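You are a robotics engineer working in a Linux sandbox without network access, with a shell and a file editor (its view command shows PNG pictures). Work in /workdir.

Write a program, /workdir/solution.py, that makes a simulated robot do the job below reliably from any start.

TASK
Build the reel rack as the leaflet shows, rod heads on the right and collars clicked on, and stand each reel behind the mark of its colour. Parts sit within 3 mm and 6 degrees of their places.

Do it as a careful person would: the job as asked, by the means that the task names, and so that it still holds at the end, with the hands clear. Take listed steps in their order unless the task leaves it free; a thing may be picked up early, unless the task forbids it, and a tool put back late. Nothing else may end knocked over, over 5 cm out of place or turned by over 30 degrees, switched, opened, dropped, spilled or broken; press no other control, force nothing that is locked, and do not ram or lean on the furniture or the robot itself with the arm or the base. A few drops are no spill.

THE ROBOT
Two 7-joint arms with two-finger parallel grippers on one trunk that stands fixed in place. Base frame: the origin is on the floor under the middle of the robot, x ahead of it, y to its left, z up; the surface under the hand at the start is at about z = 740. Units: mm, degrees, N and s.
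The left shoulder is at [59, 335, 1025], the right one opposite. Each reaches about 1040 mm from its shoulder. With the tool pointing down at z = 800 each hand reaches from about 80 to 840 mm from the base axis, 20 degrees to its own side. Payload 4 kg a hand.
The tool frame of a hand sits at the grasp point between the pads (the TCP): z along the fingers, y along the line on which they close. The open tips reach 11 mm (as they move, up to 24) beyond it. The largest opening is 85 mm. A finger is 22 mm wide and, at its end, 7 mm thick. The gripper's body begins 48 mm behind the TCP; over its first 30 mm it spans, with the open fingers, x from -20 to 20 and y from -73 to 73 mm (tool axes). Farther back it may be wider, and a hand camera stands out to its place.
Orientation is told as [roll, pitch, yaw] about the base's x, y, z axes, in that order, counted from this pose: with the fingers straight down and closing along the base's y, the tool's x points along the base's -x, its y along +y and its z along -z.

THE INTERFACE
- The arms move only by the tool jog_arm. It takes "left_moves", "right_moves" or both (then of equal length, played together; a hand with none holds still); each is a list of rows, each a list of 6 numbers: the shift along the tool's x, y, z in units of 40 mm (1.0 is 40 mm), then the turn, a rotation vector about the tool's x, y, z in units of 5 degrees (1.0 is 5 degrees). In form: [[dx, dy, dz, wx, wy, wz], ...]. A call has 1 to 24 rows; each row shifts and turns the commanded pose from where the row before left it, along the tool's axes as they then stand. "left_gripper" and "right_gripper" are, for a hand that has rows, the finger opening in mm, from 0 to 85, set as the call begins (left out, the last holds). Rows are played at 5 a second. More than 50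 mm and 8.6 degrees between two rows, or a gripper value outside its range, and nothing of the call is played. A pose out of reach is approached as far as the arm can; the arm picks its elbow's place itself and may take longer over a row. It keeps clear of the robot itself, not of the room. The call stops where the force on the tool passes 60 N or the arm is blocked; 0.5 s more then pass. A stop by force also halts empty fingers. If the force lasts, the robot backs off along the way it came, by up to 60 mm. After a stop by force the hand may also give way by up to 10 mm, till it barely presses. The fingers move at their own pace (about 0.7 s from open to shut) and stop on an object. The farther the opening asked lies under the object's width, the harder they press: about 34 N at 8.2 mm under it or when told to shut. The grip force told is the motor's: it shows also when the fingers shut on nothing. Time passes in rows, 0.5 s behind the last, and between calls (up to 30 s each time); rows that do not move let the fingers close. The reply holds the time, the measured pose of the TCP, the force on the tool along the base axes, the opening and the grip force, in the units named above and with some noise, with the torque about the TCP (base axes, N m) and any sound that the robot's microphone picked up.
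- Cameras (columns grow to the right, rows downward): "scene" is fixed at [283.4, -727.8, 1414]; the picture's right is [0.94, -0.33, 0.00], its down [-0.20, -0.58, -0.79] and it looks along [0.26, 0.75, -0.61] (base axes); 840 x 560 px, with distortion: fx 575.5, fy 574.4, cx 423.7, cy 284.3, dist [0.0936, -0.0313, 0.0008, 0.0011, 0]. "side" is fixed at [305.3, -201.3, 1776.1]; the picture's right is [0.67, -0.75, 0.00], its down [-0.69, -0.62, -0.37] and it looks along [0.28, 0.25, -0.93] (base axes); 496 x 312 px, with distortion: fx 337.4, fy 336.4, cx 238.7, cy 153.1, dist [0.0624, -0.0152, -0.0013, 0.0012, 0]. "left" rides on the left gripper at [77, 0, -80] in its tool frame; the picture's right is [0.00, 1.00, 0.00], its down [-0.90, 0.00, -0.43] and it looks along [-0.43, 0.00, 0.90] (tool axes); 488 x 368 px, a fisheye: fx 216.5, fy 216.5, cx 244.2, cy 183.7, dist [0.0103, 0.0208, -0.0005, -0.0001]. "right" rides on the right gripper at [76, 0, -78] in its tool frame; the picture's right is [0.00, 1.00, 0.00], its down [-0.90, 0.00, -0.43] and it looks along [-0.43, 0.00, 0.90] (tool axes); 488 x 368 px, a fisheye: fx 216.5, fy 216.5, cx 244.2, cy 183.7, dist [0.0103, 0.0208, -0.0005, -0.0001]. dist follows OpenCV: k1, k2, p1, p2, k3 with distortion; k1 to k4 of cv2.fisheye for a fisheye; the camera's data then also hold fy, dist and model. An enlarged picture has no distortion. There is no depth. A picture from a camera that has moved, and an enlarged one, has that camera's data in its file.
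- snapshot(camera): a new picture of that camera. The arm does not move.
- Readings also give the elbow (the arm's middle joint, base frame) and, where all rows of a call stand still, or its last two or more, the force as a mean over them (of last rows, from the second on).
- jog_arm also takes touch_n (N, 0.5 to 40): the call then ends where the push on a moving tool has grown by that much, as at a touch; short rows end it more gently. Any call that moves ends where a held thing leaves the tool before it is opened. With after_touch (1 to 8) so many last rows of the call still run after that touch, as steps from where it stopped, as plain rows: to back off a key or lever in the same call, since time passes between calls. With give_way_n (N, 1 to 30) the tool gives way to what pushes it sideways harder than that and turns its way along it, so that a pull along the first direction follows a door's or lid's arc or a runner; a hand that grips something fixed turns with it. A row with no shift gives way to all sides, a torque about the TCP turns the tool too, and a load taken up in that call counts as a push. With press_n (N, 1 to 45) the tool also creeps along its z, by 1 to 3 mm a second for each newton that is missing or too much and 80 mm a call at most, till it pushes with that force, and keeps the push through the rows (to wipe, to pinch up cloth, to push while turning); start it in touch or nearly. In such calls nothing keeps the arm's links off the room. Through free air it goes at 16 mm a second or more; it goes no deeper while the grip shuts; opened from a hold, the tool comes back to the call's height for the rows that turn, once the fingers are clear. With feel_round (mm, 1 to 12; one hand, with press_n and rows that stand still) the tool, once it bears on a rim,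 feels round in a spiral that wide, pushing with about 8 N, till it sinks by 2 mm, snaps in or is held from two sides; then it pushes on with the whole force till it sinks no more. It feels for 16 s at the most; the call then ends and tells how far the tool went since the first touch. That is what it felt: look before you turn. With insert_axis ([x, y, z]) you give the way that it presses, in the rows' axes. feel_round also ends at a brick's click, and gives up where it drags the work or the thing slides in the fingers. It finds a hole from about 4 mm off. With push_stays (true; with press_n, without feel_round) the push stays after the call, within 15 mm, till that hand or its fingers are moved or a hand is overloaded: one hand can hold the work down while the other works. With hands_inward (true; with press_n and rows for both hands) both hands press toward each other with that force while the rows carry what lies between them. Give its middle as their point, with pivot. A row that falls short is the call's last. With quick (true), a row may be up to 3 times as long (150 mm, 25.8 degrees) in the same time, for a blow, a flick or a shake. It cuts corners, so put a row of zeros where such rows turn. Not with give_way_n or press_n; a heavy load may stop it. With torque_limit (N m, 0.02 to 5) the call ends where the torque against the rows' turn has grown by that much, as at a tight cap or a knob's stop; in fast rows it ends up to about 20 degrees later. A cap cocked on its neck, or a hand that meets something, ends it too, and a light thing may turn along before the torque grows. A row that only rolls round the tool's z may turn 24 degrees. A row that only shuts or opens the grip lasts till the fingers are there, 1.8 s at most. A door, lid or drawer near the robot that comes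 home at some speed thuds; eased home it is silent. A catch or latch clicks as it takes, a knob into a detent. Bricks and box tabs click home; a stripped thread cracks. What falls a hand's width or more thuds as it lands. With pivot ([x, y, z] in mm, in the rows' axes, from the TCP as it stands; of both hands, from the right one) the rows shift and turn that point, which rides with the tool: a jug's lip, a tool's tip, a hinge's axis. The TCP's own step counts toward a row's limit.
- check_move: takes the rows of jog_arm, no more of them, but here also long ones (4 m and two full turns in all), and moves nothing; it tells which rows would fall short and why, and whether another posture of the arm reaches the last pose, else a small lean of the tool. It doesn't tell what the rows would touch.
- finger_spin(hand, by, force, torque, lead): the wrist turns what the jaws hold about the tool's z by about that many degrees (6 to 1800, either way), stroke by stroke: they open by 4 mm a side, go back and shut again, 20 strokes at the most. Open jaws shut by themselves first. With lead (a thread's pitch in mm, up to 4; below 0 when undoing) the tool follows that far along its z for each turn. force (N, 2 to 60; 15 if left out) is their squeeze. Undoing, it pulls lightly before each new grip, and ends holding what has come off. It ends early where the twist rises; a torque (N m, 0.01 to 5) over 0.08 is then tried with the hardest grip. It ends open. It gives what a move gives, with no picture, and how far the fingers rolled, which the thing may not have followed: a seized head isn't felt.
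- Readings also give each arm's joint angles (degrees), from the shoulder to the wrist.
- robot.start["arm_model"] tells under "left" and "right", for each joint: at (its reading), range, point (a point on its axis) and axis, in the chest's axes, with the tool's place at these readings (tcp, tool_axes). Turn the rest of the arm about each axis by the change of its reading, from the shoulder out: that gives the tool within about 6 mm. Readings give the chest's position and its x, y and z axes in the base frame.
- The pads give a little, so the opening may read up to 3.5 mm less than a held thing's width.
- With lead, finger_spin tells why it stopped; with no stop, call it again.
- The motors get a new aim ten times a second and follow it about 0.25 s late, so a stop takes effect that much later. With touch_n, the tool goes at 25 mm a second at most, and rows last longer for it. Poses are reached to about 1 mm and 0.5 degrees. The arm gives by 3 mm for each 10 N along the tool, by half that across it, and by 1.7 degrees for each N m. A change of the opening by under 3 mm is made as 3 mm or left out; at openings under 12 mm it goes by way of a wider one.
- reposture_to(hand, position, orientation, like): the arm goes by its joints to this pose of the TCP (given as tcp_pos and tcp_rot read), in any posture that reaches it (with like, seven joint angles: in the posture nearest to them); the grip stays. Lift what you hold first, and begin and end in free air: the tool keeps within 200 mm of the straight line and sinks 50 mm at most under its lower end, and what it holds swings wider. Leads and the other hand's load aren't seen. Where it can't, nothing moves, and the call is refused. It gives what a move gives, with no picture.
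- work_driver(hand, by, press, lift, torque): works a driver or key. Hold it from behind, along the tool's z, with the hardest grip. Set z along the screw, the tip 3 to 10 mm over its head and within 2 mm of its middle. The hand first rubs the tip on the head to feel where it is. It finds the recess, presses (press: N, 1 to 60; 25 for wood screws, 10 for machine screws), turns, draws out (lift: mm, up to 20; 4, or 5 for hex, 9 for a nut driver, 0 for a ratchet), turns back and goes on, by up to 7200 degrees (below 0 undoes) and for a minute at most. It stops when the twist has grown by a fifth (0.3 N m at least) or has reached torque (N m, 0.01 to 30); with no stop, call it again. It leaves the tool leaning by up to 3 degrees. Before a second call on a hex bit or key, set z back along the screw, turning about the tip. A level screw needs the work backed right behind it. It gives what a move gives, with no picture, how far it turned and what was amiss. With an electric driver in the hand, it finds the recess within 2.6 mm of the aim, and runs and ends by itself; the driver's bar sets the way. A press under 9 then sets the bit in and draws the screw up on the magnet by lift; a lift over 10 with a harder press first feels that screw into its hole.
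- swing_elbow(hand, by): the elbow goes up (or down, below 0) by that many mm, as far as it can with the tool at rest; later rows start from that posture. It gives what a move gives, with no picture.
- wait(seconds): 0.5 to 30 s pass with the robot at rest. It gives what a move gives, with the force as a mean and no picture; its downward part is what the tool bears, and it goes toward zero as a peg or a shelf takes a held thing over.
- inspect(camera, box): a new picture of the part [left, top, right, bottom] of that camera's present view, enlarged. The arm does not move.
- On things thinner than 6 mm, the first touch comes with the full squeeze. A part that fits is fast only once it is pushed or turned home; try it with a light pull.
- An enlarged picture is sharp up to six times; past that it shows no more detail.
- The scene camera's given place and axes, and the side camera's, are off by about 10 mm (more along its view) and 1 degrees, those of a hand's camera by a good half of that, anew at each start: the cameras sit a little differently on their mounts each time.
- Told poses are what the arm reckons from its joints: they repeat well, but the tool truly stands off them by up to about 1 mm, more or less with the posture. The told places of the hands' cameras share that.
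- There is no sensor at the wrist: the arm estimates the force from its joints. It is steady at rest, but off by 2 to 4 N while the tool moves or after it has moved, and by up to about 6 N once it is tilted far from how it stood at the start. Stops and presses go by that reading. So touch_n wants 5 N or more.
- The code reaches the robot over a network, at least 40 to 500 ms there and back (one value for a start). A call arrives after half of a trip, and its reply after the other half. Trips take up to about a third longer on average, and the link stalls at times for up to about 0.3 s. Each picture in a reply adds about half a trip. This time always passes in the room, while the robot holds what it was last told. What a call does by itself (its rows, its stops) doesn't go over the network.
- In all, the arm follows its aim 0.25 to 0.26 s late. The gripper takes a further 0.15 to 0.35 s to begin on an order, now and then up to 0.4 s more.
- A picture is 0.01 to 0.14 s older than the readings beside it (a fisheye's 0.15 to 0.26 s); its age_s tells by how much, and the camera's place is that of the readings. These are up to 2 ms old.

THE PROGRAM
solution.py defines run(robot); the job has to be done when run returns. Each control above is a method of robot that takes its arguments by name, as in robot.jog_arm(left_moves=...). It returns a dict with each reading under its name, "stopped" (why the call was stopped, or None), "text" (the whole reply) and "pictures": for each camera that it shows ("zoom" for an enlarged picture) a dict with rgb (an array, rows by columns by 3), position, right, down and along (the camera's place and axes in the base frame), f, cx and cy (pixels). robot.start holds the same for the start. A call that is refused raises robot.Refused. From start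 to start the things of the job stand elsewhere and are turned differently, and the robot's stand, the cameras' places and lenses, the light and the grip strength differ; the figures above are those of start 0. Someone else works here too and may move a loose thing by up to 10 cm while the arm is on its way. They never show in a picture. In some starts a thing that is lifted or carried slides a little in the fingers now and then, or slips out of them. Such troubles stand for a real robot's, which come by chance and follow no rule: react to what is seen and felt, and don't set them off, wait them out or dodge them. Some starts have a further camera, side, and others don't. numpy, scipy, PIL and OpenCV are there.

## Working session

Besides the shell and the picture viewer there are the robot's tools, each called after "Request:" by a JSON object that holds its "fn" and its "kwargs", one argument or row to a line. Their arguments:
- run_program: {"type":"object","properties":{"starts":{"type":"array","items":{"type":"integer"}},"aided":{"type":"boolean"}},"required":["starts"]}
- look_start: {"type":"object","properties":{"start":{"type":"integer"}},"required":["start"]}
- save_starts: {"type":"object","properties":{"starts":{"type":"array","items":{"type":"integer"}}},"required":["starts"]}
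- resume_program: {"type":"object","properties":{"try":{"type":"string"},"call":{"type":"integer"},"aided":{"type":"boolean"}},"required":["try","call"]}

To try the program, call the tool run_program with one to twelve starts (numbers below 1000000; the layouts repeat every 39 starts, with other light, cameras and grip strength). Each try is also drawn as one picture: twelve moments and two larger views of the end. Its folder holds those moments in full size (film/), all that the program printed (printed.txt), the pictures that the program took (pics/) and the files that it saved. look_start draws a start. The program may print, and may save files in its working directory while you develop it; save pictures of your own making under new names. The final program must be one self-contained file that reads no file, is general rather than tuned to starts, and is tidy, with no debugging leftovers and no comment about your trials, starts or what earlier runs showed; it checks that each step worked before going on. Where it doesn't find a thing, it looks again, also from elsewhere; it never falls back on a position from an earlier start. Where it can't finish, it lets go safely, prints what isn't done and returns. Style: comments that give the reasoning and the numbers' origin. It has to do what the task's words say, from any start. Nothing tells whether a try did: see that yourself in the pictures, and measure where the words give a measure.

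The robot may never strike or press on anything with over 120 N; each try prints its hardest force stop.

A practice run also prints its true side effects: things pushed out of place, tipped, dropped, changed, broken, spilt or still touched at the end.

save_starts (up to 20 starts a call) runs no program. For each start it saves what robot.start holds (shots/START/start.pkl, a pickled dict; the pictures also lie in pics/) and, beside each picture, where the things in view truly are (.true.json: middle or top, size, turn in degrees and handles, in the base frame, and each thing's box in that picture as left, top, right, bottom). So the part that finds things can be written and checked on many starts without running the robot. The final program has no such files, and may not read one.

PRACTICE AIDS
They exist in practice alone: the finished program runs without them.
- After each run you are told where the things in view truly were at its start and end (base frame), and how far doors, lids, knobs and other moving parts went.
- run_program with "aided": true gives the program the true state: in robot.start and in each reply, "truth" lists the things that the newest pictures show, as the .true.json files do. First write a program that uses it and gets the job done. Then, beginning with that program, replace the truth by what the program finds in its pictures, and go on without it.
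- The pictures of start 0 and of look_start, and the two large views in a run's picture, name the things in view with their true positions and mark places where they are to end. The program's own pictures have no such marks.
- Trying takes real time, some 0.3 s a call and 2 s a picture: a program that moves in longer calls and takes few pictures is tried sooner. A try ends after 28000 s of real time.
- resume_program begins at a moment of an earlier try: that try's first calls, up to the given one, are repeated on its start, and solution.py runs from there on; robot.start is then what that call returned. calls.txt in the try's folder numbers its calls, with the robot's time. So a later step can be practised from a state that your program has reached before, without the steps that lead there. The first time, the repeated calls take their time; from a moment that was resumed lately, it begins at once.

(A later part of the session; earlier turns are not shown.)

```bash
cd /workdir && cat src/80_job.py
```

```text
# ----------------------------------------------------------------------------
# Building the rack
# ----------------------------------------------------------------------------

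TRIES = 7  # for each step


class Job(Handler):
    def __init__(self, robot):
        super().__init__(robot)
        self.placed = self.checked = False
        self.retreat = None  # where a hand that is pushing a part home would draw back to
        self.suspects = []   # kinds and places of the parts that have to be looked for closely

    # ---- the base

    def rack_place(self, without=None):
        """A place before the robot, marks toward it, with room for the hands to bring rods and collars; or None.
        Farther to the right than y = -180, the left hand doesn't reach the last bay."""
        parts = [part for part in self.loose if part is not without]
        now, later = Relief(self.clutter, parts, 14), Relief(self.clutter, [part for part in parts if part.kind != "divider"], 6)
        footprint = grid(np.arange(-93, 94, 6), np.arange(-91, 59, 6), [1]).reshape(-1, 3)
        lanes = grid(np.arange(-160, 345, 6), np.arange(-60, 61, 6), [12]).reshape(-1, 3)
        spots = grid(np.arange(350, 560, 10), np.arange(-180, 60, 10), [TABLE]).reshape(-1, 3)
        for spot in spots[np.argsort(np.hypot(2 * (spots[:, 0] - 420), spots[:, 1] + 100))]:
            T = level(spot, -90)
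            if now.clearance(apply(T, footprint)) > 0 and later.clearance(apply(T, lanes)) > 0:
                return Part(self.rack.lie, T)
        return None

    def clear_room(self):
        """Lays aside a part that is in the way of every place for the rack."""
        for part in self.loose:
            room = self.rack_place(without=part)
            if room:
                seat = next(seat for seat in SEATS if seat.kind == part.kind)
                places = [place for place in self.free_places(part, seat, LIES[part.kind][0])
                          if (apply(inv(room.T), place.points)[:, :2] * [-1, 1] > [200, 100]).any(1).all()]
                if self.relay(part, places):
                    return
        raise Setback("there is no room to build the rack")

    def bring_base(self):
        places = [self.rack_place()]
        if places == [None]:
            return self.clear_room()
        if not self.load and not self.pick(self.rack, lambda: self.plan(
                self.rack, GRIPS["base"], self.rig.hands, lambda load: self.laying(load, places))):
            raise Setback("there is no good grasp on the base")
        hand, laying = self.load.hand, self.laying(self.load, places)
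        if laying is None:
            raise Setback("the base's place is out of reach")
        self.set_down(*laying)
        hand.set_grip(85)
        self.find_again(self.rack, self.look(hand, self.rack.points, 25))
        if apart(self.rack.T, places[0].T)[1] > 5:
            raise Setback("the base has turned in the fingers")
        self.placed = True

    # ---- fetching a part for its seat

    def seat_tool(self, load, seat, back=0.0):
        """The tool's pose that has the load so far before its seat."""
        tools = load.tools_for(self.rack.T @ seat.T)
        tool = max(tools, key=lambda T: T[:3, 0] @ self.rack.T[:3, :3] @ seat.camera)
        return shifted(tool, -back * self.rack.T[:3, :3] @ seat.way)

    def suits(self, load, seat):
        """Whether the hand can put its load into the seat, and keeps off the rack with it."""
        hand, tool = load.hand, self.seat_tool(load, seat)
        return (hand.name == seat.hand and load.grip in GRIPS[seat.kind] and angle_between(tool[:3, 2], -Z) < 36
                and hand.can_take(tool) and hand.can_take(self.seat_tool(load, seat, seat.standoff))
                and not any(overlap(hand.body(tool, load.grip.width), body, 0.7) for body in self.assembly()))

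    def plan_for(self, part, seat):
        return self.plan(part, GRIPS[part.kind], [getattr(self.rig, seat.hand)], lambda load: self.suits(load, seat))

    def plan_relay(self, part, places):
        grips = OTHER_GRIPS.get(part.kind, []) + GRIPS[part.kind]
        return self.plan(part, grips, self.rig.hands, lambda load: self.laying(load, places))

    def relay(self, part, places):
        """Lays the part at one of the places and gives it as it lies there; None if there is no grasp for that."""
        if not self.pick(part, lambda: self.plan_relay(part, places)):
            return None
        tool, place = self.laying(self.load, places)
        self.set_down(tool, place)
        return place

    def free_places(self, part, seat, lie):
        """Where the part could lie so with room for the fingers round it, the handiest for the seat's hand first."""
        relief = self.relief(45, without=part)
        spots = grid(np.arange(340, 640, 40), np.arange(-380, 380, 40), [TABLE]).reshape(-1, 3)
        handy = (500, 110) if seat.hand == "left" else (540, -330)
        yaws = heading((self.rack.T @ seat.T)[:3, 0]) + np.array([0, 45, -45, 90, -90, 135, -135, 180])
        places = [Part(lie, level(spot, yaw)) for spot in sorted(spots, key=lambda spot: np.linalg.norm(spot[:2] - handy))[:60] for yaw in yaws]
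        return [place for place in places if relief.clearance(place.points + Z) > 0]

    def resting_places(self, part, seat, steps):
        """Free places where the part could lie so many steps from upright, and be taken on from there."""
        onward = self.resting_places(part, seat, steps - 1) if steps else None
        return list(itertools.islice((place for place in self.free_places(part, seat, LIES[part.kind][steps])
                                      if (self.plan_relay(place, onward) if steps else self.plan_for(place, seat))), 12))

    def fetch(self, seat):
        """Takes the nearest part for the seat. One that can't be taken as the seat needs is first laid on a free
        spot, and turned over on the way if it has fallen."""
        def distance(part):
            misses = sum(np.linalg.norm(part.middle - miss) < 15 for miss in self.misses[seat.kind])
            return np.hypot(*((part.middle - self.rack.middle)[:2] * [0.5, 1])) + 150 * misses

        parts = sorted((part for part in self.loose if part.kind == seat.kind), key=distance)
        if not parts:
            raise Setback(f"no {seat.kind} is in sight")
        for part in parts[:self.still_loose(seat.kind)]:
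            for _ in range(5):
                if self.pick(part, lambda: self.plan_for(part, seat)):
                    return
                laid = self.relay(part, self.resting_places(part, seat, max(part.lie.steps - 1, 0)))
                if laid is None:
                    break
                part = laid
            self.misses[seat.kind].append(part.middle)
        raise Setback(f"there is no good grasp on the {seat.kind}")

    def put_aside(self, seat):
        """Lays the load on a free spot: upright if the hand can, else just as it is held."""
        load = self.load
        as_held = Lie(load.kind, load.T[:3, :3], max(load.points[:, 2].min() - load.hand.body().points[:, 2].min() + 3, 0))
        laying = (self.laying(load, self.resting_places(load.part, seat, 0))
                  or self.laying(load, self.free_places(load.part, seat, as_held)))
        if laying is None:
            raise Setback(f"there is no free spot for the {seat.kind}")
        self.set_down(*laying)

    # ---- putting a part into its seat

    def approach(self, seat):
        """Brings the load before its seat. Dividers and reels come from behind, in their own plane:
        if one slips there, it doesn't fall across the others."""
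        load, hand = self.load, self.load.hand
        goal, relief = self.seat_tool(load, seat, seat.standoff), self.relief(8)
        for length in seat.lanes:
            lane = length * self.rack.T[:3, 1]
            behind = shifted(goal, lane)
            if hand.can_take(behind, 6) and relief.clearance(apply(behind @ load.in_hand, load.shape.skin)) > HEADROOM:
                break
        else:
            return self.carry(goal)
        self.carry(behind)
        self.align([self.look(hand, apply(self.rack.T, PLATE), 0)])
        goal = self.seat_tool(load, seat, seat.standoff)
        self.make_room(hand, [goal])
        hand.move(shifted(goal, lane), goal, step=CARRY, rest=1)

    def measure(self, seat):
        """Finds the rack, and how the load lies in the fingers, in the same pictures of both hands."""
        load, hand, plate = self.load, self.load.hand, apply(self.rack.T, PLATE)
        self.rack.rest_at(self.rack.T)
        rack_before, load_before = self.rack.T, load.T
        views = [] if load.kind == "rod" else [self.look(hand, load.points) if load.kind == "collar" else self.look(hand, plate, 0)]
        reach = 90 if load.kind in COLOURS + ("guide",) else 70
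        points = plate if load.kind == "collar" else apply(load.T, seat.leads).mean(0) + box([-reach, reach], [-reach, reach], [0])
        for eye in seat.eyes:
            views.append(self.watch(self.rig.other(hand), points, self.rack.T[:3, :3] @ eye))
            views[-1].chain[0].sigma = ARM_ERROR * (1 if load.kind == "collar" else 2)
        rack_seen = fit([(view, self.rack) for view in views], (9, 6, 4, 2.5, 1.5, 1, 0.6))
        if load.kind == "rod":
            for view in views:
                view.screens = view.hands + self.loose
            T, gleam = locate_shaft(views, load.T)
            load.seen_at(T)
            load_seen = [2 * gleam]  # a gleam stands out by 0.4 or more
        else:
            showing = views[:1] if load.kind == "collar" else views  # from the other hand, the fingers hide a collar
            load.search(showing)
            load_seen = fit([(view, load) for view in showing] + [(view, self.rack) for view in views],
                            (1.5, 1, 0.6))[:len(showing)]
        LOG('measure', seat.name, np.round(rack_seen, 2), np.round(load_seen, 2), 'slide', twist(inv(load.chain[1].first) @ load.chain[1].T), 'rack', twist(inv(rack_before) @ self.rack.T))
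        DRAW(views, [self.rack, load])
        if max(rack_seen) < 0.65 or max(load_seen) < 0.5 or min(load_seen) < 0.25:  # a black edge may be lost in shadow
            self.rack.rest_at(rack_before)
            load.seen_at(load_before)
            raise Setback("the rack is not where it was" if max(rack_seen) < 0.65 else f"the {seat.name} is not held as it was")

    def line_up(self, seat):
        """Holds the load just before its seat, and corrects till the pictures ask for little more."""
        load, hand = self.load, self.load.hand
        if apart(hand.T, self.seat_tool(load, seat, seat.standoff))[0] > 15:
            self.approach(seat)
        for _ in range(3):
            self.measure(seat)
            if not self.suits(load, seat):
                raise Setback(f"the {seat.name} can't go in as it is held")
            goal = self.seat_tool(load, seat, seat.standoff)
            shift, angle = apart(hand.T, goal)
            hand.settle(goal, apply(load.in_hand, seat.leads))
            if shift < 5 and angle < 2.5:
                return
        raise Setback(f"the {seat.name} doesn't come to rest before its seat")

    def brace(self, seat):
        """Sets the free hand's fingers behind what the push would drive away: the left wall or the rod's head."""
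        hand, out = self.rig.other(self.load.hand), self.rack.T[:3, :3] @ seat.way
        x, y, gap = (-WALL_OUTSIDE - 11.5, 0, 22) if seat.kind == "rod" else (WALL_OUTSIDE + HEAD_LENGTH + 11.5, seat.T[1, 3], 0)
        tool = tool_down(apply(self.rack.T, (x, y, ROD_Z - 7 + finger_tip(gap))), heading(-out))
        self.travel(hand, shifted(tool, 22 * out), gap)
        hand.move(tool, step=3.0, rest=1, touch_n=GUARD)

    def push_home(self, seat):
        load, hand = self.load, self.load.hand
        tool, way = self.seat_tool(load, seat), self.rack.T[:3, :3] @ seat.way
        sideways = seat.way[2] == 0
        home = shifted(hand.aim, way * ((tool[:3, 3] - hand.aim[:3, 3]) @ way))

        def short():
            return (home[:3, 3] - hand.T[:3, 3]) @ way

        self.retreat = shifted(home, -seat.standoff * way)
        if sideways:
            self.brace(seat)
        hand.move(shifted(home, (3.5 if sideways else 1.5) * way), step=4.0, rest=1, touch_n=6 if load.kind in COLOURS else GUARD + 3)
        LOG('short %.1f' % short(), 'side', twist(inv(tool) @ hand.T))
        if load.kind not in ROUND and 4 < short() < 12:  # it stands on the slot's rim or on the pegs
            hand.move(rest=2, press_n=12, feel_round=3, insert_axis=(way @ hand.aim[:3, :3]).tolist(), pressing=True)
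            hand.resync()
            LOG('felt round, short %.1f' % short(), 'side', twist(inv(tool) @ hand.T))
        if short() > (8 if load.kind in COLOURS + ("collar",) else 4):  # a reel may have slid down in the fingers
            raise Setback(f"the {seat.name} did not go in")
        if load.kind == "collar":
            self.click_on(way)
        elif load.kind not in ROUND:
            hand.move(shifted(hand.aim, 8 * way), hand.aim, step=1.5, pressing=True)  # about 20 N
        LOG('pushed %.1f' % short())
        self.fitted[seat.name], self.retreat = Fitted(seat, self.rack), None
        self.release()
        self.in_work = None
        if sideways:
            other = self.rig.other(hand)
            other.move(shifted(other.T, 15 * way), step=SLOW)

    def click_on(self, way):
        """Squeezes the collar and the rod together between both hands. It snaps at about 26 N, and the arms give
        by 6 mm for each 10 N."""
        left, right = self.rig.hands
        slack = {left: left.aim, right: right.aim}
        for depth in range(11, 28, 4):
            self.rig.move_both([shifted(slack[left], depth * way)], [shifted(slack[right], -depth * way)], 2.0, rest=2, pressing=True)
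            snapped = "snap" in str(self.rig.reading.get("heard"))
            LOG('squeeze', depth, left.read("force"), right.read("force"), snapped)
            if snapped or abs(left.read("force") @ way) > 40:
                break
        self.rig.move_both([slack[left]], [slack[right]], SLOW, rest=1, pressing=True)
        if not snapped:
            raise Setback("the collar did not click")

    def sits(self, seat, views):
        """Whether aligned pictures show the seat's part in it; None if they show too little of that place."""
        body = Body(SHAPES[seat.kind], Link(self.rack.T), Link(seat.T, [2] * 6))
        for view in views:
            view.screens = view.hands + [self.rack] + [other for other in self.fitted.values() if other.seat is not seat]
        views = [view for view in views if len(visible_edges(view, body)[0]) > 12]
        if not views:
            return None
        agreements = fit([(view, body) for view in views])
        LOG('sits', seat.name, np.round(agreements, 2), twist(inv(seat.T) @ body.chain[1].T), 'true', TRUE(seat.kind, body.middle))
        DRAW(views, [self.rack, body])
        return bool(max(agreements) > 0.5 and seat.holds(body.chain[1].T))

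    def fill(self, seat):
        if self.load and not self.suits(self.load, seat):
            self.put_aside(seat)
        if self.load is None:
            self.fetch(seat)
        load, hand = self.load, self.load.hand
        depth, *off = apply(inv(self.rack.T @ seat.T), load.T[:3, 3])
        if seat.way[2] == 0 and -depth < seat.standoff - 11 and np.hypot(*off) < 12:
            hand.move(self.seat_tool(load, seat, -depth), step=2.0, rest=1, pressing=True)  # it is already part way in
        else:
            self.line_up(seat)
        self.push_home(seat)
        hand.set_grip(85)
        points = self.fitted[seat.name].points
        views = [self.look(hand, np.vstack([points, self.rack.points]), 0)]
        if seat.way[2]:
            views.append(self.look(self.rig.other(hand), points, 25))
        self.align(views)
        if seat.kind != "collar" and not self.sits(seat, views):  # for a collar, the click is the proof
            raise Setback(f"the {seat.name} does not sit right")

    def check_rack(self):
        """Looks at the rack from both sides, and gives the seats whose parts have left them."""
        points = np.vstack([body.points for body in self.assembly()])
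        views = [self.watch(hand, points, self.rack.T[:3, :3] @ (-0.6 * hand.side, -0.3, 1), (350, 400, 450))
                 for hand in self.rig.hands]
        self.align(views)
        locked = ["collar"] + ["divider" for body in self.fitted.values() if body.kind == "rod"]  # these can't come out
        return [body.seat for body in self.fitted.values() if body.kind not in locked and self.sits(body.seat, views) is False]

    def finish(self):
        if self.check_rack():
            raise Setback("a part has left its seat")
        self.checked = True

    # ---- getting over setbacks

    def withdraw(self):
        """Gets both hands out from between things. A part that is still held stays in the fingers."""
        if self.load and not self.load.hand.pinching:
            self.load = None
        if self.in_work and not self.load and self.in_work.kind != "base":
            self.suspects.append((self.in_work.kind, self.in_work.middle))
            self.in_work = None
        for hand in self.rig.hands:
            hand.resync()
            hand.raise_elbow()
        for hand in self.rig.hands:
            if self.load and self.load.hand is hand:
                if self.retreat is not None:
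                    hand.move(self.retreat, step=SLOW, rest=1)
            elif hand.T[2, 3] < TABLE + 150:
                if hand.pinching:
                    hand.set_grip(hand.gap + 8)
                hand.move(hand.within_reach(backed_off(hand.aim, 40), hand.aim[:3, 3]), step=2 * SLOW)
        self.retreat = None

    def recover(self, seat, count):
        """After the first setback with a part in hand, only the rack is looked for; after the second, the part is
        laid down. Without a load, the whole table is looked at afresh."""
        self.withdraw()
        if self.load and seat:
            other = self.rig.other(self.load.hand)
            self.park(other)
            self.follow_rack([self.watch(other, self.rack.points, (0, 0.6 * other.side, 1), (400, 450, 500), 110)])
            if count % 2 == 0:
                self.put_aside(seat)
                self.withdraw()
        if self.load or not self.rack:
            return
        views = self.wide_views(thorough=count > 1)
        table = self.survey(views)
        if self.fitted:
            for gone in self.check_rack():
                self.suspects.append((gone.kind, self.fitted.pop(gone.name).middle))
        for kind, site in self.suspects[-3:]:
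            self.account_for(kind, site)
        self.suspects = [(kind, site) for kind, site in self.suspects[-3:] if self.missing(kind)]
        self.clutter = table.clutter(self.assembly() + self.loose)

    def missing(self, kind):
        return sum(part.kind == kind for part in self.loose) < self.still_loose(kind)

    def account_for(self, kind, site):
        """Looks closely for a part that was last seen at the site. It may have fallen into its seat."""
        nearest = min((part.middle for part in self.loose if part.kind == kind), default=site,
                      key=lambda middle: np.linalg.norm((middle - site)[:2]))
        if not self.missing(kind) and np.linalg.norm((nearest - site)[:2]) < 150:
            site = nearest
        for part in self.study(kind, site):
            self.loose = [other for other in self.loose if other.kind != kind or not overlap(part, other, 3.0)]
            seats = [seat for seat in SEATS if seat.kind == kind != "collar" and seat.name not in self.fitted
                     and seat.holds(inv(self.rack.T) @ part.T)]
            if seats:
                self.fitted[seats[0].name] = Fitted(seats[0], self.rack)
            elif self.missing(kind) or kind == "collar":
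                self.loose.append(part)

    def next_step(self):
        """The name, the seat and the method of what is to be done next, or None."""
        if self.rack is None:
            return "finding the parts", None, self.calibrate
        if not self.placed:
            return "placing the base", None, self.bring_base
        for seat in SEATS:
            if seat.name not in self.fitted:
                return seat.name, seat, lambda: self.fill(seat)
        return None if self.checked else ("the last check", None, self.finish)

    def build(self):
        setbacks, shaken = collections.Counter(), False
        while step := self.next_step():
            name, seat, method = step
            try:
                if shaken:
                    self.recover(seat, setbacks[name])
                else:
                    SAVE(self, name)
                    method()
                    self.in_work = None
                shaken = False
            except Setback as setback:
                print(f"{name}: {setback}")
                LOG('SETBACK', name, setback)
                setbacks[name] += 1
                shaken = True
                self.disturbed.add(seat.kind if seat else "base")
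                if setbacks[name] == TRIES:
                    return

    def leave(self):
        """Lowers whatever is still held till it touches, lets go, and takes both hands away."""
        self.withdraw()
        if self.load:
            hand = self.load.hand
            hand.move(shifted(hand.aim, Z * (TABLE - self.load.points[:, 2].min())), step=3.0, touch_n=GUARD)
            self.release()
        for hand in self.rig.hands:
            self.park(hand)


def run(robot):
    job = Job(robot)
    try:
        job.build()
    finally:
        try:
            job.leave()
        except Setback as setback:
            print(f"the hands could not be taken away: {setback}")
    undone = [seat.name for seat in SEATS if seat.name not in job.fitted] + ["the last check"] * (not job.checked)
    print("Not done: " + ", ".join(undone) if undone else "The rack is built and the reels stand in it.")
```

```bash
cd /workdir && cat src/55_table.py; cat dev/brief.sh dev/m.py dev/res.sh
```

```text
# ----------------------------------------------------------------------------
# What else stands on the table
# ----------------------------------------------------------------------------

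MAP_CORNER, MAP_SIZE, MAP_CELL = np.array([200, -720]), np.array([840, 1440]), 4
LOW_CLUTTER = 30.0   # the tote and the rods' rest are no higher
LEAFLET_SLOPE = 2.3  # the leaflets lean back by 25 degrees or more


class Survey:
    """What some wide pictures show of the table."""

    def __init__(self, views):
        self.views = views
        self.cells = grid(*(np.arange(0, size, MAP_CELL) + low + MAP_CELL / 2
                            for low, size in zip(MAP_CORNER, MAP_SIZE)), [TABLE])[:, :, 0]
        bare = self.highest(lambda view: view.mask("table") * (1 - view.silhouette(view.hands, 2.0))) > 0.9
        patches, _ = ndimage.label(ndimage.binary_opening(bare, np.ones((2, 2))))
        self.bare = patches == np.bincount(patches[patches > 0], minlength=1).argmax()

    def highest(self, image_of):
        """For each cell, the highest value that the views' images have there."""
        return np.max([view.mapped(image_of(view), self.cells[0, 0], self.cells.shape, MAP_CELL) for view in self.views], 0)

    def parts(self, lies, count, earlier, known):
        """The best parts in these lies. Drawings on a leaflet lie far from bare table, the tote's walls
        close to a reel, and a rod's head looks like a collar."""
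        depth, parts = ndimage.distance_transform_edt(~self.bare) * MAP_CELL, []
        for part in find(lies, self.views, WORK_AREA, count + 5, earlier):
            cell = ((part.middle[:2] - MAP_CORNER) // MAP_CELL).astype(int).clip(0, np.array(depth.shape) - 1)
            if (part.merit > FAR_MERIT[part.kind] and (part.kind in COLOURS or depth[tuple(cell)] < 40)
                    and not any(overlap(part, other, 6 if other.kind in COLOURS + ("rod",) else -2) for other in known)):
                parts.append(part)
        return parts[:count + 8 * (lies[0].kind == "collar")]  # another kit's pulleys may pass for collars

    def clutter(self, parts):
        """A height map of what is neither bare table nor a part: low at its rim, rising inward like a leaflet."""
        behind_part = self.highest(lambda view: view.silhouette(parts, 4.0)) > 0
        shown = self.highest(lambda view: 1 - view.silhouette(parts + view.hands, 4.0)) > 0.99
        clutter = ndimage.binary_opening(~self.bare & (shown | ~behind_part), np.ones((2, 2)))
        shade = Relief(np.zeros(MAP_SIZE, np.float32), [part for part in parts if part.kind in ("base", "divider", "guide")], 25)
        clutter = ndimage.binary_propagation(clutter & (shade.top[::MAP_CELL, ::MAP_CELL] == 0), mask=clutter)  # no mere shadows
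        tall = clutter & (self.cells[..., 0] > WORK_AREA[0, 0] + 100)
        for part in parts:
            if part.kind in COLOURS:
                tall &= np.linalg.norm(self.cells[..., :2] - part.middle[:2], axis=-1) > 70  # the tote
        rise = LEAFLET_SLOPE * MAP_CELL * ndimage.distance_transform_edt(tall)
        top = TABLE + clutter * np.maximum(LOW_CLUTTER, np.minimum(rise, 300))
        return top.repeat(MAP_CELL, 0).repeat(MAP_CELL, 1).astype(np.float32)


class Relief:
    """The height of the clutter and of some bodies, in cells of 1 mm, widened by a margin."""

    def __init__(self, clutter, bodies, margin):
        top = np.zeros_like(clutter)
        solids = [apply(body.T, corners) for body in bodies for _, corners in body.shape.solids]
        for corners in sorted(solids, key=lambda corners: corners[:, 2].max()):
            outline = ((corners[:, :2] - MAP_CORNER - 0.5)[:, ::-1] * 16).astype(np.int32)
            cv2.fillConvexPoly(top, cv2.convexHull(outline), corners[:, 2].max(), shift=4)
        self.top = cv2.dilate(np.maximum(top, clutter), np.ones((2 * margin + 1,) * 2, np.uint8))

    def clearance(self, points):
        """For each set of points, how far the lowest is above what lies under it."""
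        cells = (points[..., :2] - MAP_CORNER).astype(int).clip(0, MAP_SIZE - 1)
        return (points[..., 2] - self.top[cells[..., 0], cells[..., 1]]).min(-1)
#!/bin/bash
# brief.sh RUN [regex]: the log without the moves
grep -av "\] photo\|\] MOVE\|\] swing_elbow\|as the arm can: row 1$\|SAVED\|^  " /workdir/runs/$1/log.txt | sed -E 's/np.float(64|32)//g; s/([0-9]\.[0-9]{2})[0-9]+/\1/g; s/  +/ /g' | grep -aE "${2:-.}" | cut -c1-${W:-170}
#!/usr/bin/env python3
# m.py RUN item... : montage of v/NNN.png (number) or o/NNN.jpg (oNNN) or film/ (fN) into tmp/m.png
import sys,glob
from PIL import Image
import os
if os.path.exists("/workdir/tmp/m.png"): os.remove("/workdir/tmp/m.png")
run=sys.argv[1]; fs=[]
for a in sys.argv[2:]:
    r=run
    if ':' in a: r,a=a.split(':')
    b='/workdir/runs/'+r
    fs.append(glob.glob(b+'/o/%03d.jpg'%int(a[1:]))[0] if a[0]=='o' else glob.glob(b+'/film/%02d_*'%int(a[1:]))[0] if a[0]=='f' else b+'/v/%03d.png'%int(a))
cols=1 if len(fs)==1 else 2 if len(fs) in(2,4) else 3 if len(fs)<10 else 4; w=488 if cols<3 else 420 if cols==3 else 320
if len(fs)==1: w=800
M=Image.new('RGB',(w*cols,w*((len(fs)+cols-1)//cols)))
for i,f in enumerate(fs):
    im=Image.open(f).convert('RGB'); k=w/max(im.size); M.paste(im.resize((int(im.size[0]*k),int(im.size[1]*k)),Image.LANCZOS),((i%cols)*w,(i//cols)*w))
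M.save('/workdir/tmp/m.png')
#!/bin/bash
# res.sh RUN CALL: the next resumed try of that start loads the state saved at that call
ls /workdir/runs/$1/st/$(printf %03d $2)_* > /workdir/tmp/resume_${1##*start}; cat /workdir/tmp/resume_${1##*start}
```

```bash
cd /workdir && W=260 dev/brief.sh 019_start48 | tail -90
```

```text
[226 464s] sits divider 2 [0.9 0.8] [ 0.45 0.28 0.4 0.19 -0.18 0.02] true None
[226 464s] sits divider 3 [0.97 0.87] [ 0.22 -0.19 0.4 0.07 0.13 -0.2 ] true None
[226 464s] sits divider 4 [0.96 0.87] [0.14 0.56 0.4 0.18 0.24 0.18] true None
[226 464s] sits divider 5 [1. 0.88] [-0.07 -0.02 0.39 -0.01 0.11 -0. ] true None
[232 477s] study rod [ 724.8 -237.29 758.07] [(0, array([ 727., -235., 747.]), 0.87), (0, array([ 779., -232., 747.]), 0.86), (0, array([ 750., -233., 800.]), 0.56), (0, array([ 708., -231., 801.]), 0.52)] true None
[232 477s] ===== back rod cpu 98 rss 327
[236 502s] SETBACK back rod the rod is not where it seemed to be
[251 523s] survey [('green', 0, 726.0, 204.0, 793.0, 0.96), ('red', 0, 720.0, 255.0, 793.0, 0.93), ('blue', 0, 710.0, 356.0, 793.0, 0.85), ('yellow', 0, 715.0, 305.0, 793.0, 0.92), ('rod', 0, 775.0, -233.0, 758.0, 0.93), ('rod', 0, 724.0, -236.0, 758.0, 0.93),
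[256 565s] align [0.98 0.98] [-1.07 -0.26 0.05 -0. 0. 0.1 ]
[256 565s] sits divider 1 [0.91 0.93] [ 0.28 -0.44 0.42 0.07 0.15 -0.11] true None
[256 565s] sits divider 2 [0.9 0.8] [ 0.43 0.25 0.44 0.15 -0.24 -0.05] true None
[256 565s] sits divider 3 [0.87 0.9 ] [ 0.22 -0.19 0.37 0.15 -0.11 -0.34] true None
[256 565s] sits divider 4 [0.85 0.9 ] [0.23 0.54 0.36 0.07 0.02 0.2 ] true None
[256 565s] sits divider 5 [0.95 0.98] [ 0.05 0.01 0.32 -0.02 -0.1 0.04] true None
[261 576s] study rod [ 724.37 -235.83 758.13] [(0, array([ 727., -235., 747.]), 0.88), (0, array([ 779., -232., 747.]), 0.86), (0, array([ 747., -231., 802.]), 0.55), (0, array([ 703., -230., 809.]), 0.5)] true None
[261 576s] ===== back rod cpu 163 rss 333
[264 600s] find_again rod merit 0.34 [ 725.92 -232.5 746.6 ] yaw 90.7 true None
[264 600s] grasp right [0. 0. 0.] width 17.8
[268 606s] carry rod via [ 495. -485.] length 317 fall [61. 60. 32. 32. 32. 32. 32.]
[275 624s] measure back rod [1. 1.] [1.13] slide [-0.2 -0.04 -9.06 -0.01 -1.91 -0.25] rack [ 0.73 0.32 -0.07 0. 0. -0.11]
[284 644s] measure back rod [1. 1.] [1.32] slide [-0.21 -0.52 -9.12 -0. -1.64 -0.15] rack [ 0.34 -0.38 -0.03 0. 0. 0.12]
[294 670s] short -1.9 side [-1.88 -0.55 0.75 0. 0.01 -0.17]
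[294 670s] pushed -1.9
[300 677s] align [0.91] [ 0.03 -0.04 -0.21 0.01 0.09 -0.11]
[300 677s] sits back rod [0.76] [-0.33 -0.15 0.72 -0. 0.14 -0.03] true None
[300 677s] ===== front rod cpu 166 rss 333
[302 680s] find_again rod merit 0.48 [ 777.8 -228.86 746.6 ] yaw 90.5 true None
[302 680s] grasp right [6. 0. 0.] width 17.8
[306 686s] carry rod via [ 405. -530.] length 475 fall [75. 75. 61. 32. 32. 32. 32. 32. 32. 32. 32.]
[317 719s] measure front rod [1. 1.] [1.54] slide [-0.13 -0.55 -8.06 -0.01 -1.91 -0.14] rack [-0.66 0.18 -0.07 -0.03 0. 0.02]
[329 745s] measure front rod [1. 1.] [1.6] slide [ -0.16 0.03 -10.81 -0. -0.83 0.17] rack [ 0.15 -0.08 -0.06 -0.03 0.01 0. ]
[338 769s] short -0.9 side [-0.95 0.8 -1.11 0.2 0.12 -0.1 ]
[338 769s] pushed -0.9
[344 776s] align [0.93] [ 0.74 0.25 0.19 -0.03 0.04 -0.05]
[344 776s] sits front rod [1.] [-3.68 0.03 -0.56 -0.03 0.08 0.12] true None
[344 776s] SETBACK front rod the front rod does not sit right
[355 796s] survey [('green', 0, 726.0, 204.0, 793.0, 0.94), ('red', 0, 720.0, 254.0, 793.0, 0.92), ('blue', 0, 710.0, 356.0, 793.0, 0.84), ('yellow', 0, 715.0, 305.0, 793.0, 0.78), ('guide', 0, 500.0, 50.0, 751.0, 0.85), ('collar', 0, 625.0, 550.0, 749.0, 0.99
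[362 821s] align [0.95 0.97] [-0.74 0.17 0.09 -0.04 -0.01 0.04]
[362 821s] sits back rod [0.82 0.96] [-3.51 -0.13 -0.89 0.13 0.67 -0.24] true None
[362 821s] sits front rod [0.72 0.89] [-3.49 -0.14 -1.15 0.02 0.96 -0.24] true None
[367 831s] study rod [ 453.17 -161.71 774.57] [(0, array([ 348., -193., 801.]), 0.09), (0, array([ 303., -193., 775.]), 0.05), (0, array([ 493., -249., 816.]), 0.03), (0, array([ 480., -171., 798.]), 0.02), (0, array([525., -70., 812.]), 0.02)] true None
[373 854s] study rod [ 385.17 -161.99 774.62] [(0, array([ 340., -196., 798.]), 0.09), (0, array([ 295., -183., 781.]), 0.06), (0, array([ 345., -254., 775.]), 0.02)] true None
[373 854s] ===== back rod cpu 196 rss 333
[373 854s] SETBACK back rod no rod is in sight
[386 876s] survey [('green', 0, 725.0, 204.0, 793.0, 0.96), ('red', 0, 720.0, 255.0, 794.0, 0.92), ('blue', 0, 710.0, 356.0, 793.0, 0.85), ('yellow', 0, 715.0, 305.0, 793.0, 0.91), ('guide', 0, 500.0, 50.0, 751.0, 0.93), ('collar', 0, 629.0, 605.0, 749.0, 0.98
[391 918s] align [0.9 0.88] [-1.03 -0.01 -0.03 -0.05 0. 0.13]
[391 918s] sits divider 1 [0.88 1. ] [ 0.38 -0.5 0.33 -0.02 0.02 -0.08] true None
[391 918s] sits divider 2 [0.87 0.84] [ 0.46 -0.13 0.31 0.12 -0.48 -0.19] true None
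[391 918s] sits divider 3 [0.84 0.9 ] [ 0.3 -0.22 0.25 0.08 -0.22 -0.31] true None
[391 918s] sits divider 4 [0.85 0.9 ] [ 0.1 0.29 0.21 0.12 -0. 0.05] true None
[391 918s] sits divider 5 [0.93 0.88] [-0.16 -0.03 0.19 -0.08 0.07 -0.02] true None
[398 932s] study rod [ 453.17 -161.71 774.57] [(0, array([ 314., -221., 747.]), 0.01), (0, array([ 321., -193., 795.]), 0.07), (0, array([ 337., -198., 769.]), 0.05), (0, array([519., -70., 804.]), 0.04)] true None
[404 954s] study rod [ 385.17 -161.99 774.62] [(0, array([ 341., -197., 797.]), 0.09), (0, array([ 279., -170., 809.]), 0.06), (0, array([ 374., -251., 794.]), 0.06), (0, array([ 466., -246., 786.]), 0.05), (0, array([ 288., -186., 787.]), 0.05)] true None
[404 954s] ===== back rod cpu 261 rss 335
[404 954s] SETBACK back rod no rod is in sight
[417 975s] survey [('green', 0, 726.0, 204.0, 794.0, 0.95), ('red', 0, 721.0, 255.0, 794.0, 0.93), ('blue', 0, 711.0, 356.0, 793.0, 0.85), ('yellow', 0, 715.0, 305.0, 794.0, 0.89), ('rod', 0, 554.0, -617.0, 758.0, 0.71), ('guide', 0, 500.0, 50.0, 751.0, 0.92),
[423 1018s] align [0.92 0.88] [-0.63 0.01 -0.02 -0.04 0.01 0.06]
[423 1018s] sits divider 1 [0.98 1. ] [ 0.29 -0.5 0.37 0.04 0.16 -0.11] true None
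[423 1018s] sits divider 2 [0.87 0.8 ] [ 0.37 -0.09 0.35 0.19 -0.26 -0.18] true None
[423 1018s] sits divider 3 [0.87 0.84] [ 0.24 -0.2 0.32 0.09 -0.05 -0.26] true None
[423 1018s] sits divider 4 [0.85 0.87] [0.16 0.3 0.35 0.13 0.06 0.15] true None
[423 1018s] sits divider 5 [0.97 0.88] [-0.08 0.02 0.3 0.01 0.05 0.02] true None
[430 1033s] study rod [ 453.17 -161.71 774.57] [(0, array([ 311., -223., 747.]), 0.02), (0, array([ 325., -194., 807.]), 0.07), (0, array([ 478., -174., 803.]), 0.02), (0, array([ 335., -186., 760.]), 0.02)] true None
[436 1056s] study rod [ 385.17 -161.99 774.62] [(0, array([ 342., -198., 806.]), 0.11), (0, array([ 281., -176., 806.]), 0.06), (0, array([ 376., -253., 801.]), 0.05), (0, array([ 296., -181., 787.]), 0.05)] true None
[436 1056s] ===== back rod cpu 326 rss 335
[439 1070s] SETBACK back rod the rod is not where it seemed to be
[453 1085s] survey [('green', 0, 725.0, 204.0, 794.0, 0.95), ('red', 0, 720.0, 254.0, 794.0, 0.94), ('blue', 0, 710.0, 356.0, 793.0, 0.85), ('yellow', 0, 715.0, 305.0, 794.0, 0.88), ('rod', 0, 556.0, -616.0, 758.0, 0.69), ('guide', 0, 500.0, 50.0, 751.0, 0.91)
[459 1128s] align [0.92 0.89] [-0.36 -0.34 0.16 -0.03 -0.01 0.06]
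[459 1128s] sits divider 1 [1. 0.93] [ 0.18 -0.47 0.4 0.04 0.32 -0.13] true None
[459 1128s] sits divider 2 [0.92 0.84] [ 0.26 -0.11 0.4 0.1 -0.04 -0.17] true None
[459 1128s] sits divider 3 [0.94 0.84] [ 0.15 -0.16 0.39 0.16 0.32 -0.14] true None
[459 1128s] sits divider 4 [0.88 0.85] [0.06 0.29 0.44 0.18 0.3 0.15] true None
[459 1128s] sits divider 5 [0.98 0.88] [-0.08 -0. 0.39 -0. 0.09 0.04] true None
[465 1142s] study rod [ 453.17 -161.71 774.57] [(0, array([ 471., -164., 745.]), 0.25), (0, array([ 325., -194., 808.]), 0.08), (0, array([ 315., -222., 747.]), 0.01), (0, array([520., -70., 805.]), 0.03), (0, array([ 358., -239., 771.]), 0.03)] true None
[471 1164s] study rod [ 385.17 -161.99 774.62] [(0, array([ 340., -196., 810.]), 0.09), (0, array([ 337., -205., 747.]), 0.01), (0, array([ 279., -173., 807.]), 0.06), (0, array([ 295., -178., 792.]), 0.05)] true None
[479 1191s] study rod [ 554.22 -616.77 757.93] [(0, array([ 611., -646., 747.]), 0.15), (0, array([ 611., -654., 770.]), 0.19)] true None
[479 1191s] ===== back rod cpu 395 rss 335
[483 1204s] SETBACK back rod the rod is not where it seemed to be
[498 1224s] survey [('green', 0, 726.0, 204.0, 794.0, 0.96), ('red', 0, 720.0, 254.0, 794.0, 0.94), ('blue', 0, 710.0, 356.0, 793.0, 0.85), ('yellow', 0, 715.0, 304.0, 794.0, 0.87), ('rod', 0, 557.0, -616.0, 758.0, 0.67), ('guide', 0, 500.0, 50.0, 751.0, 0.92)
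[503 1265s] align [0.91 0.88] [-0.51 -0.02 0.09 -0.05 0. 0.13]
[503 1265s] sits divider 1 [0.91 1. ] [ 0.34 -0.5 0.32 0.02 0.1 -0.1 ] true None
[503 1265s] sits divider 2 [0.87 0.8 ] [ 0.47 -0.1 0.31 0.19 -0.38 -0.15] true None
[503 1265s] sits divider 3 [0.87 0.87] [ 0.29 -0.19 0.28 0.16 -0.09 -0.25] true None
[503 1265s] sits divider 4 [0.84 0.87] [0.08 0.29 0.3 0.14 0.13 0.09] true None
[503 1265s] sits divider 5 [0.97 0.91] [-0.14 -0.02 0.28 -0.05 0.11 -0.01] true None
[509 1278s] study rod [ 385.17 -161.99 774.62] [(0, array([ 339., -196., 810.]), 0.08), (0, array([ 343., -215., 747.]), 0.01), (0, array([ 295., -178., 788.]), 0.07), (0, array([ 475., -244., 786.]), 0.04), (0, array([ 472., -247., 816.]), 0.04)] true None
[516 1303s] study rod [ 554.22 -616.77 757.93] [] true None
[524 1323s] study rod [ 555.85 -615.89 757.88] [] true None
[524 1323s] ===== back rod cpu 456 rss 335
[526 1328s] SETBACK back rod the rod is not where it seemed to be
```

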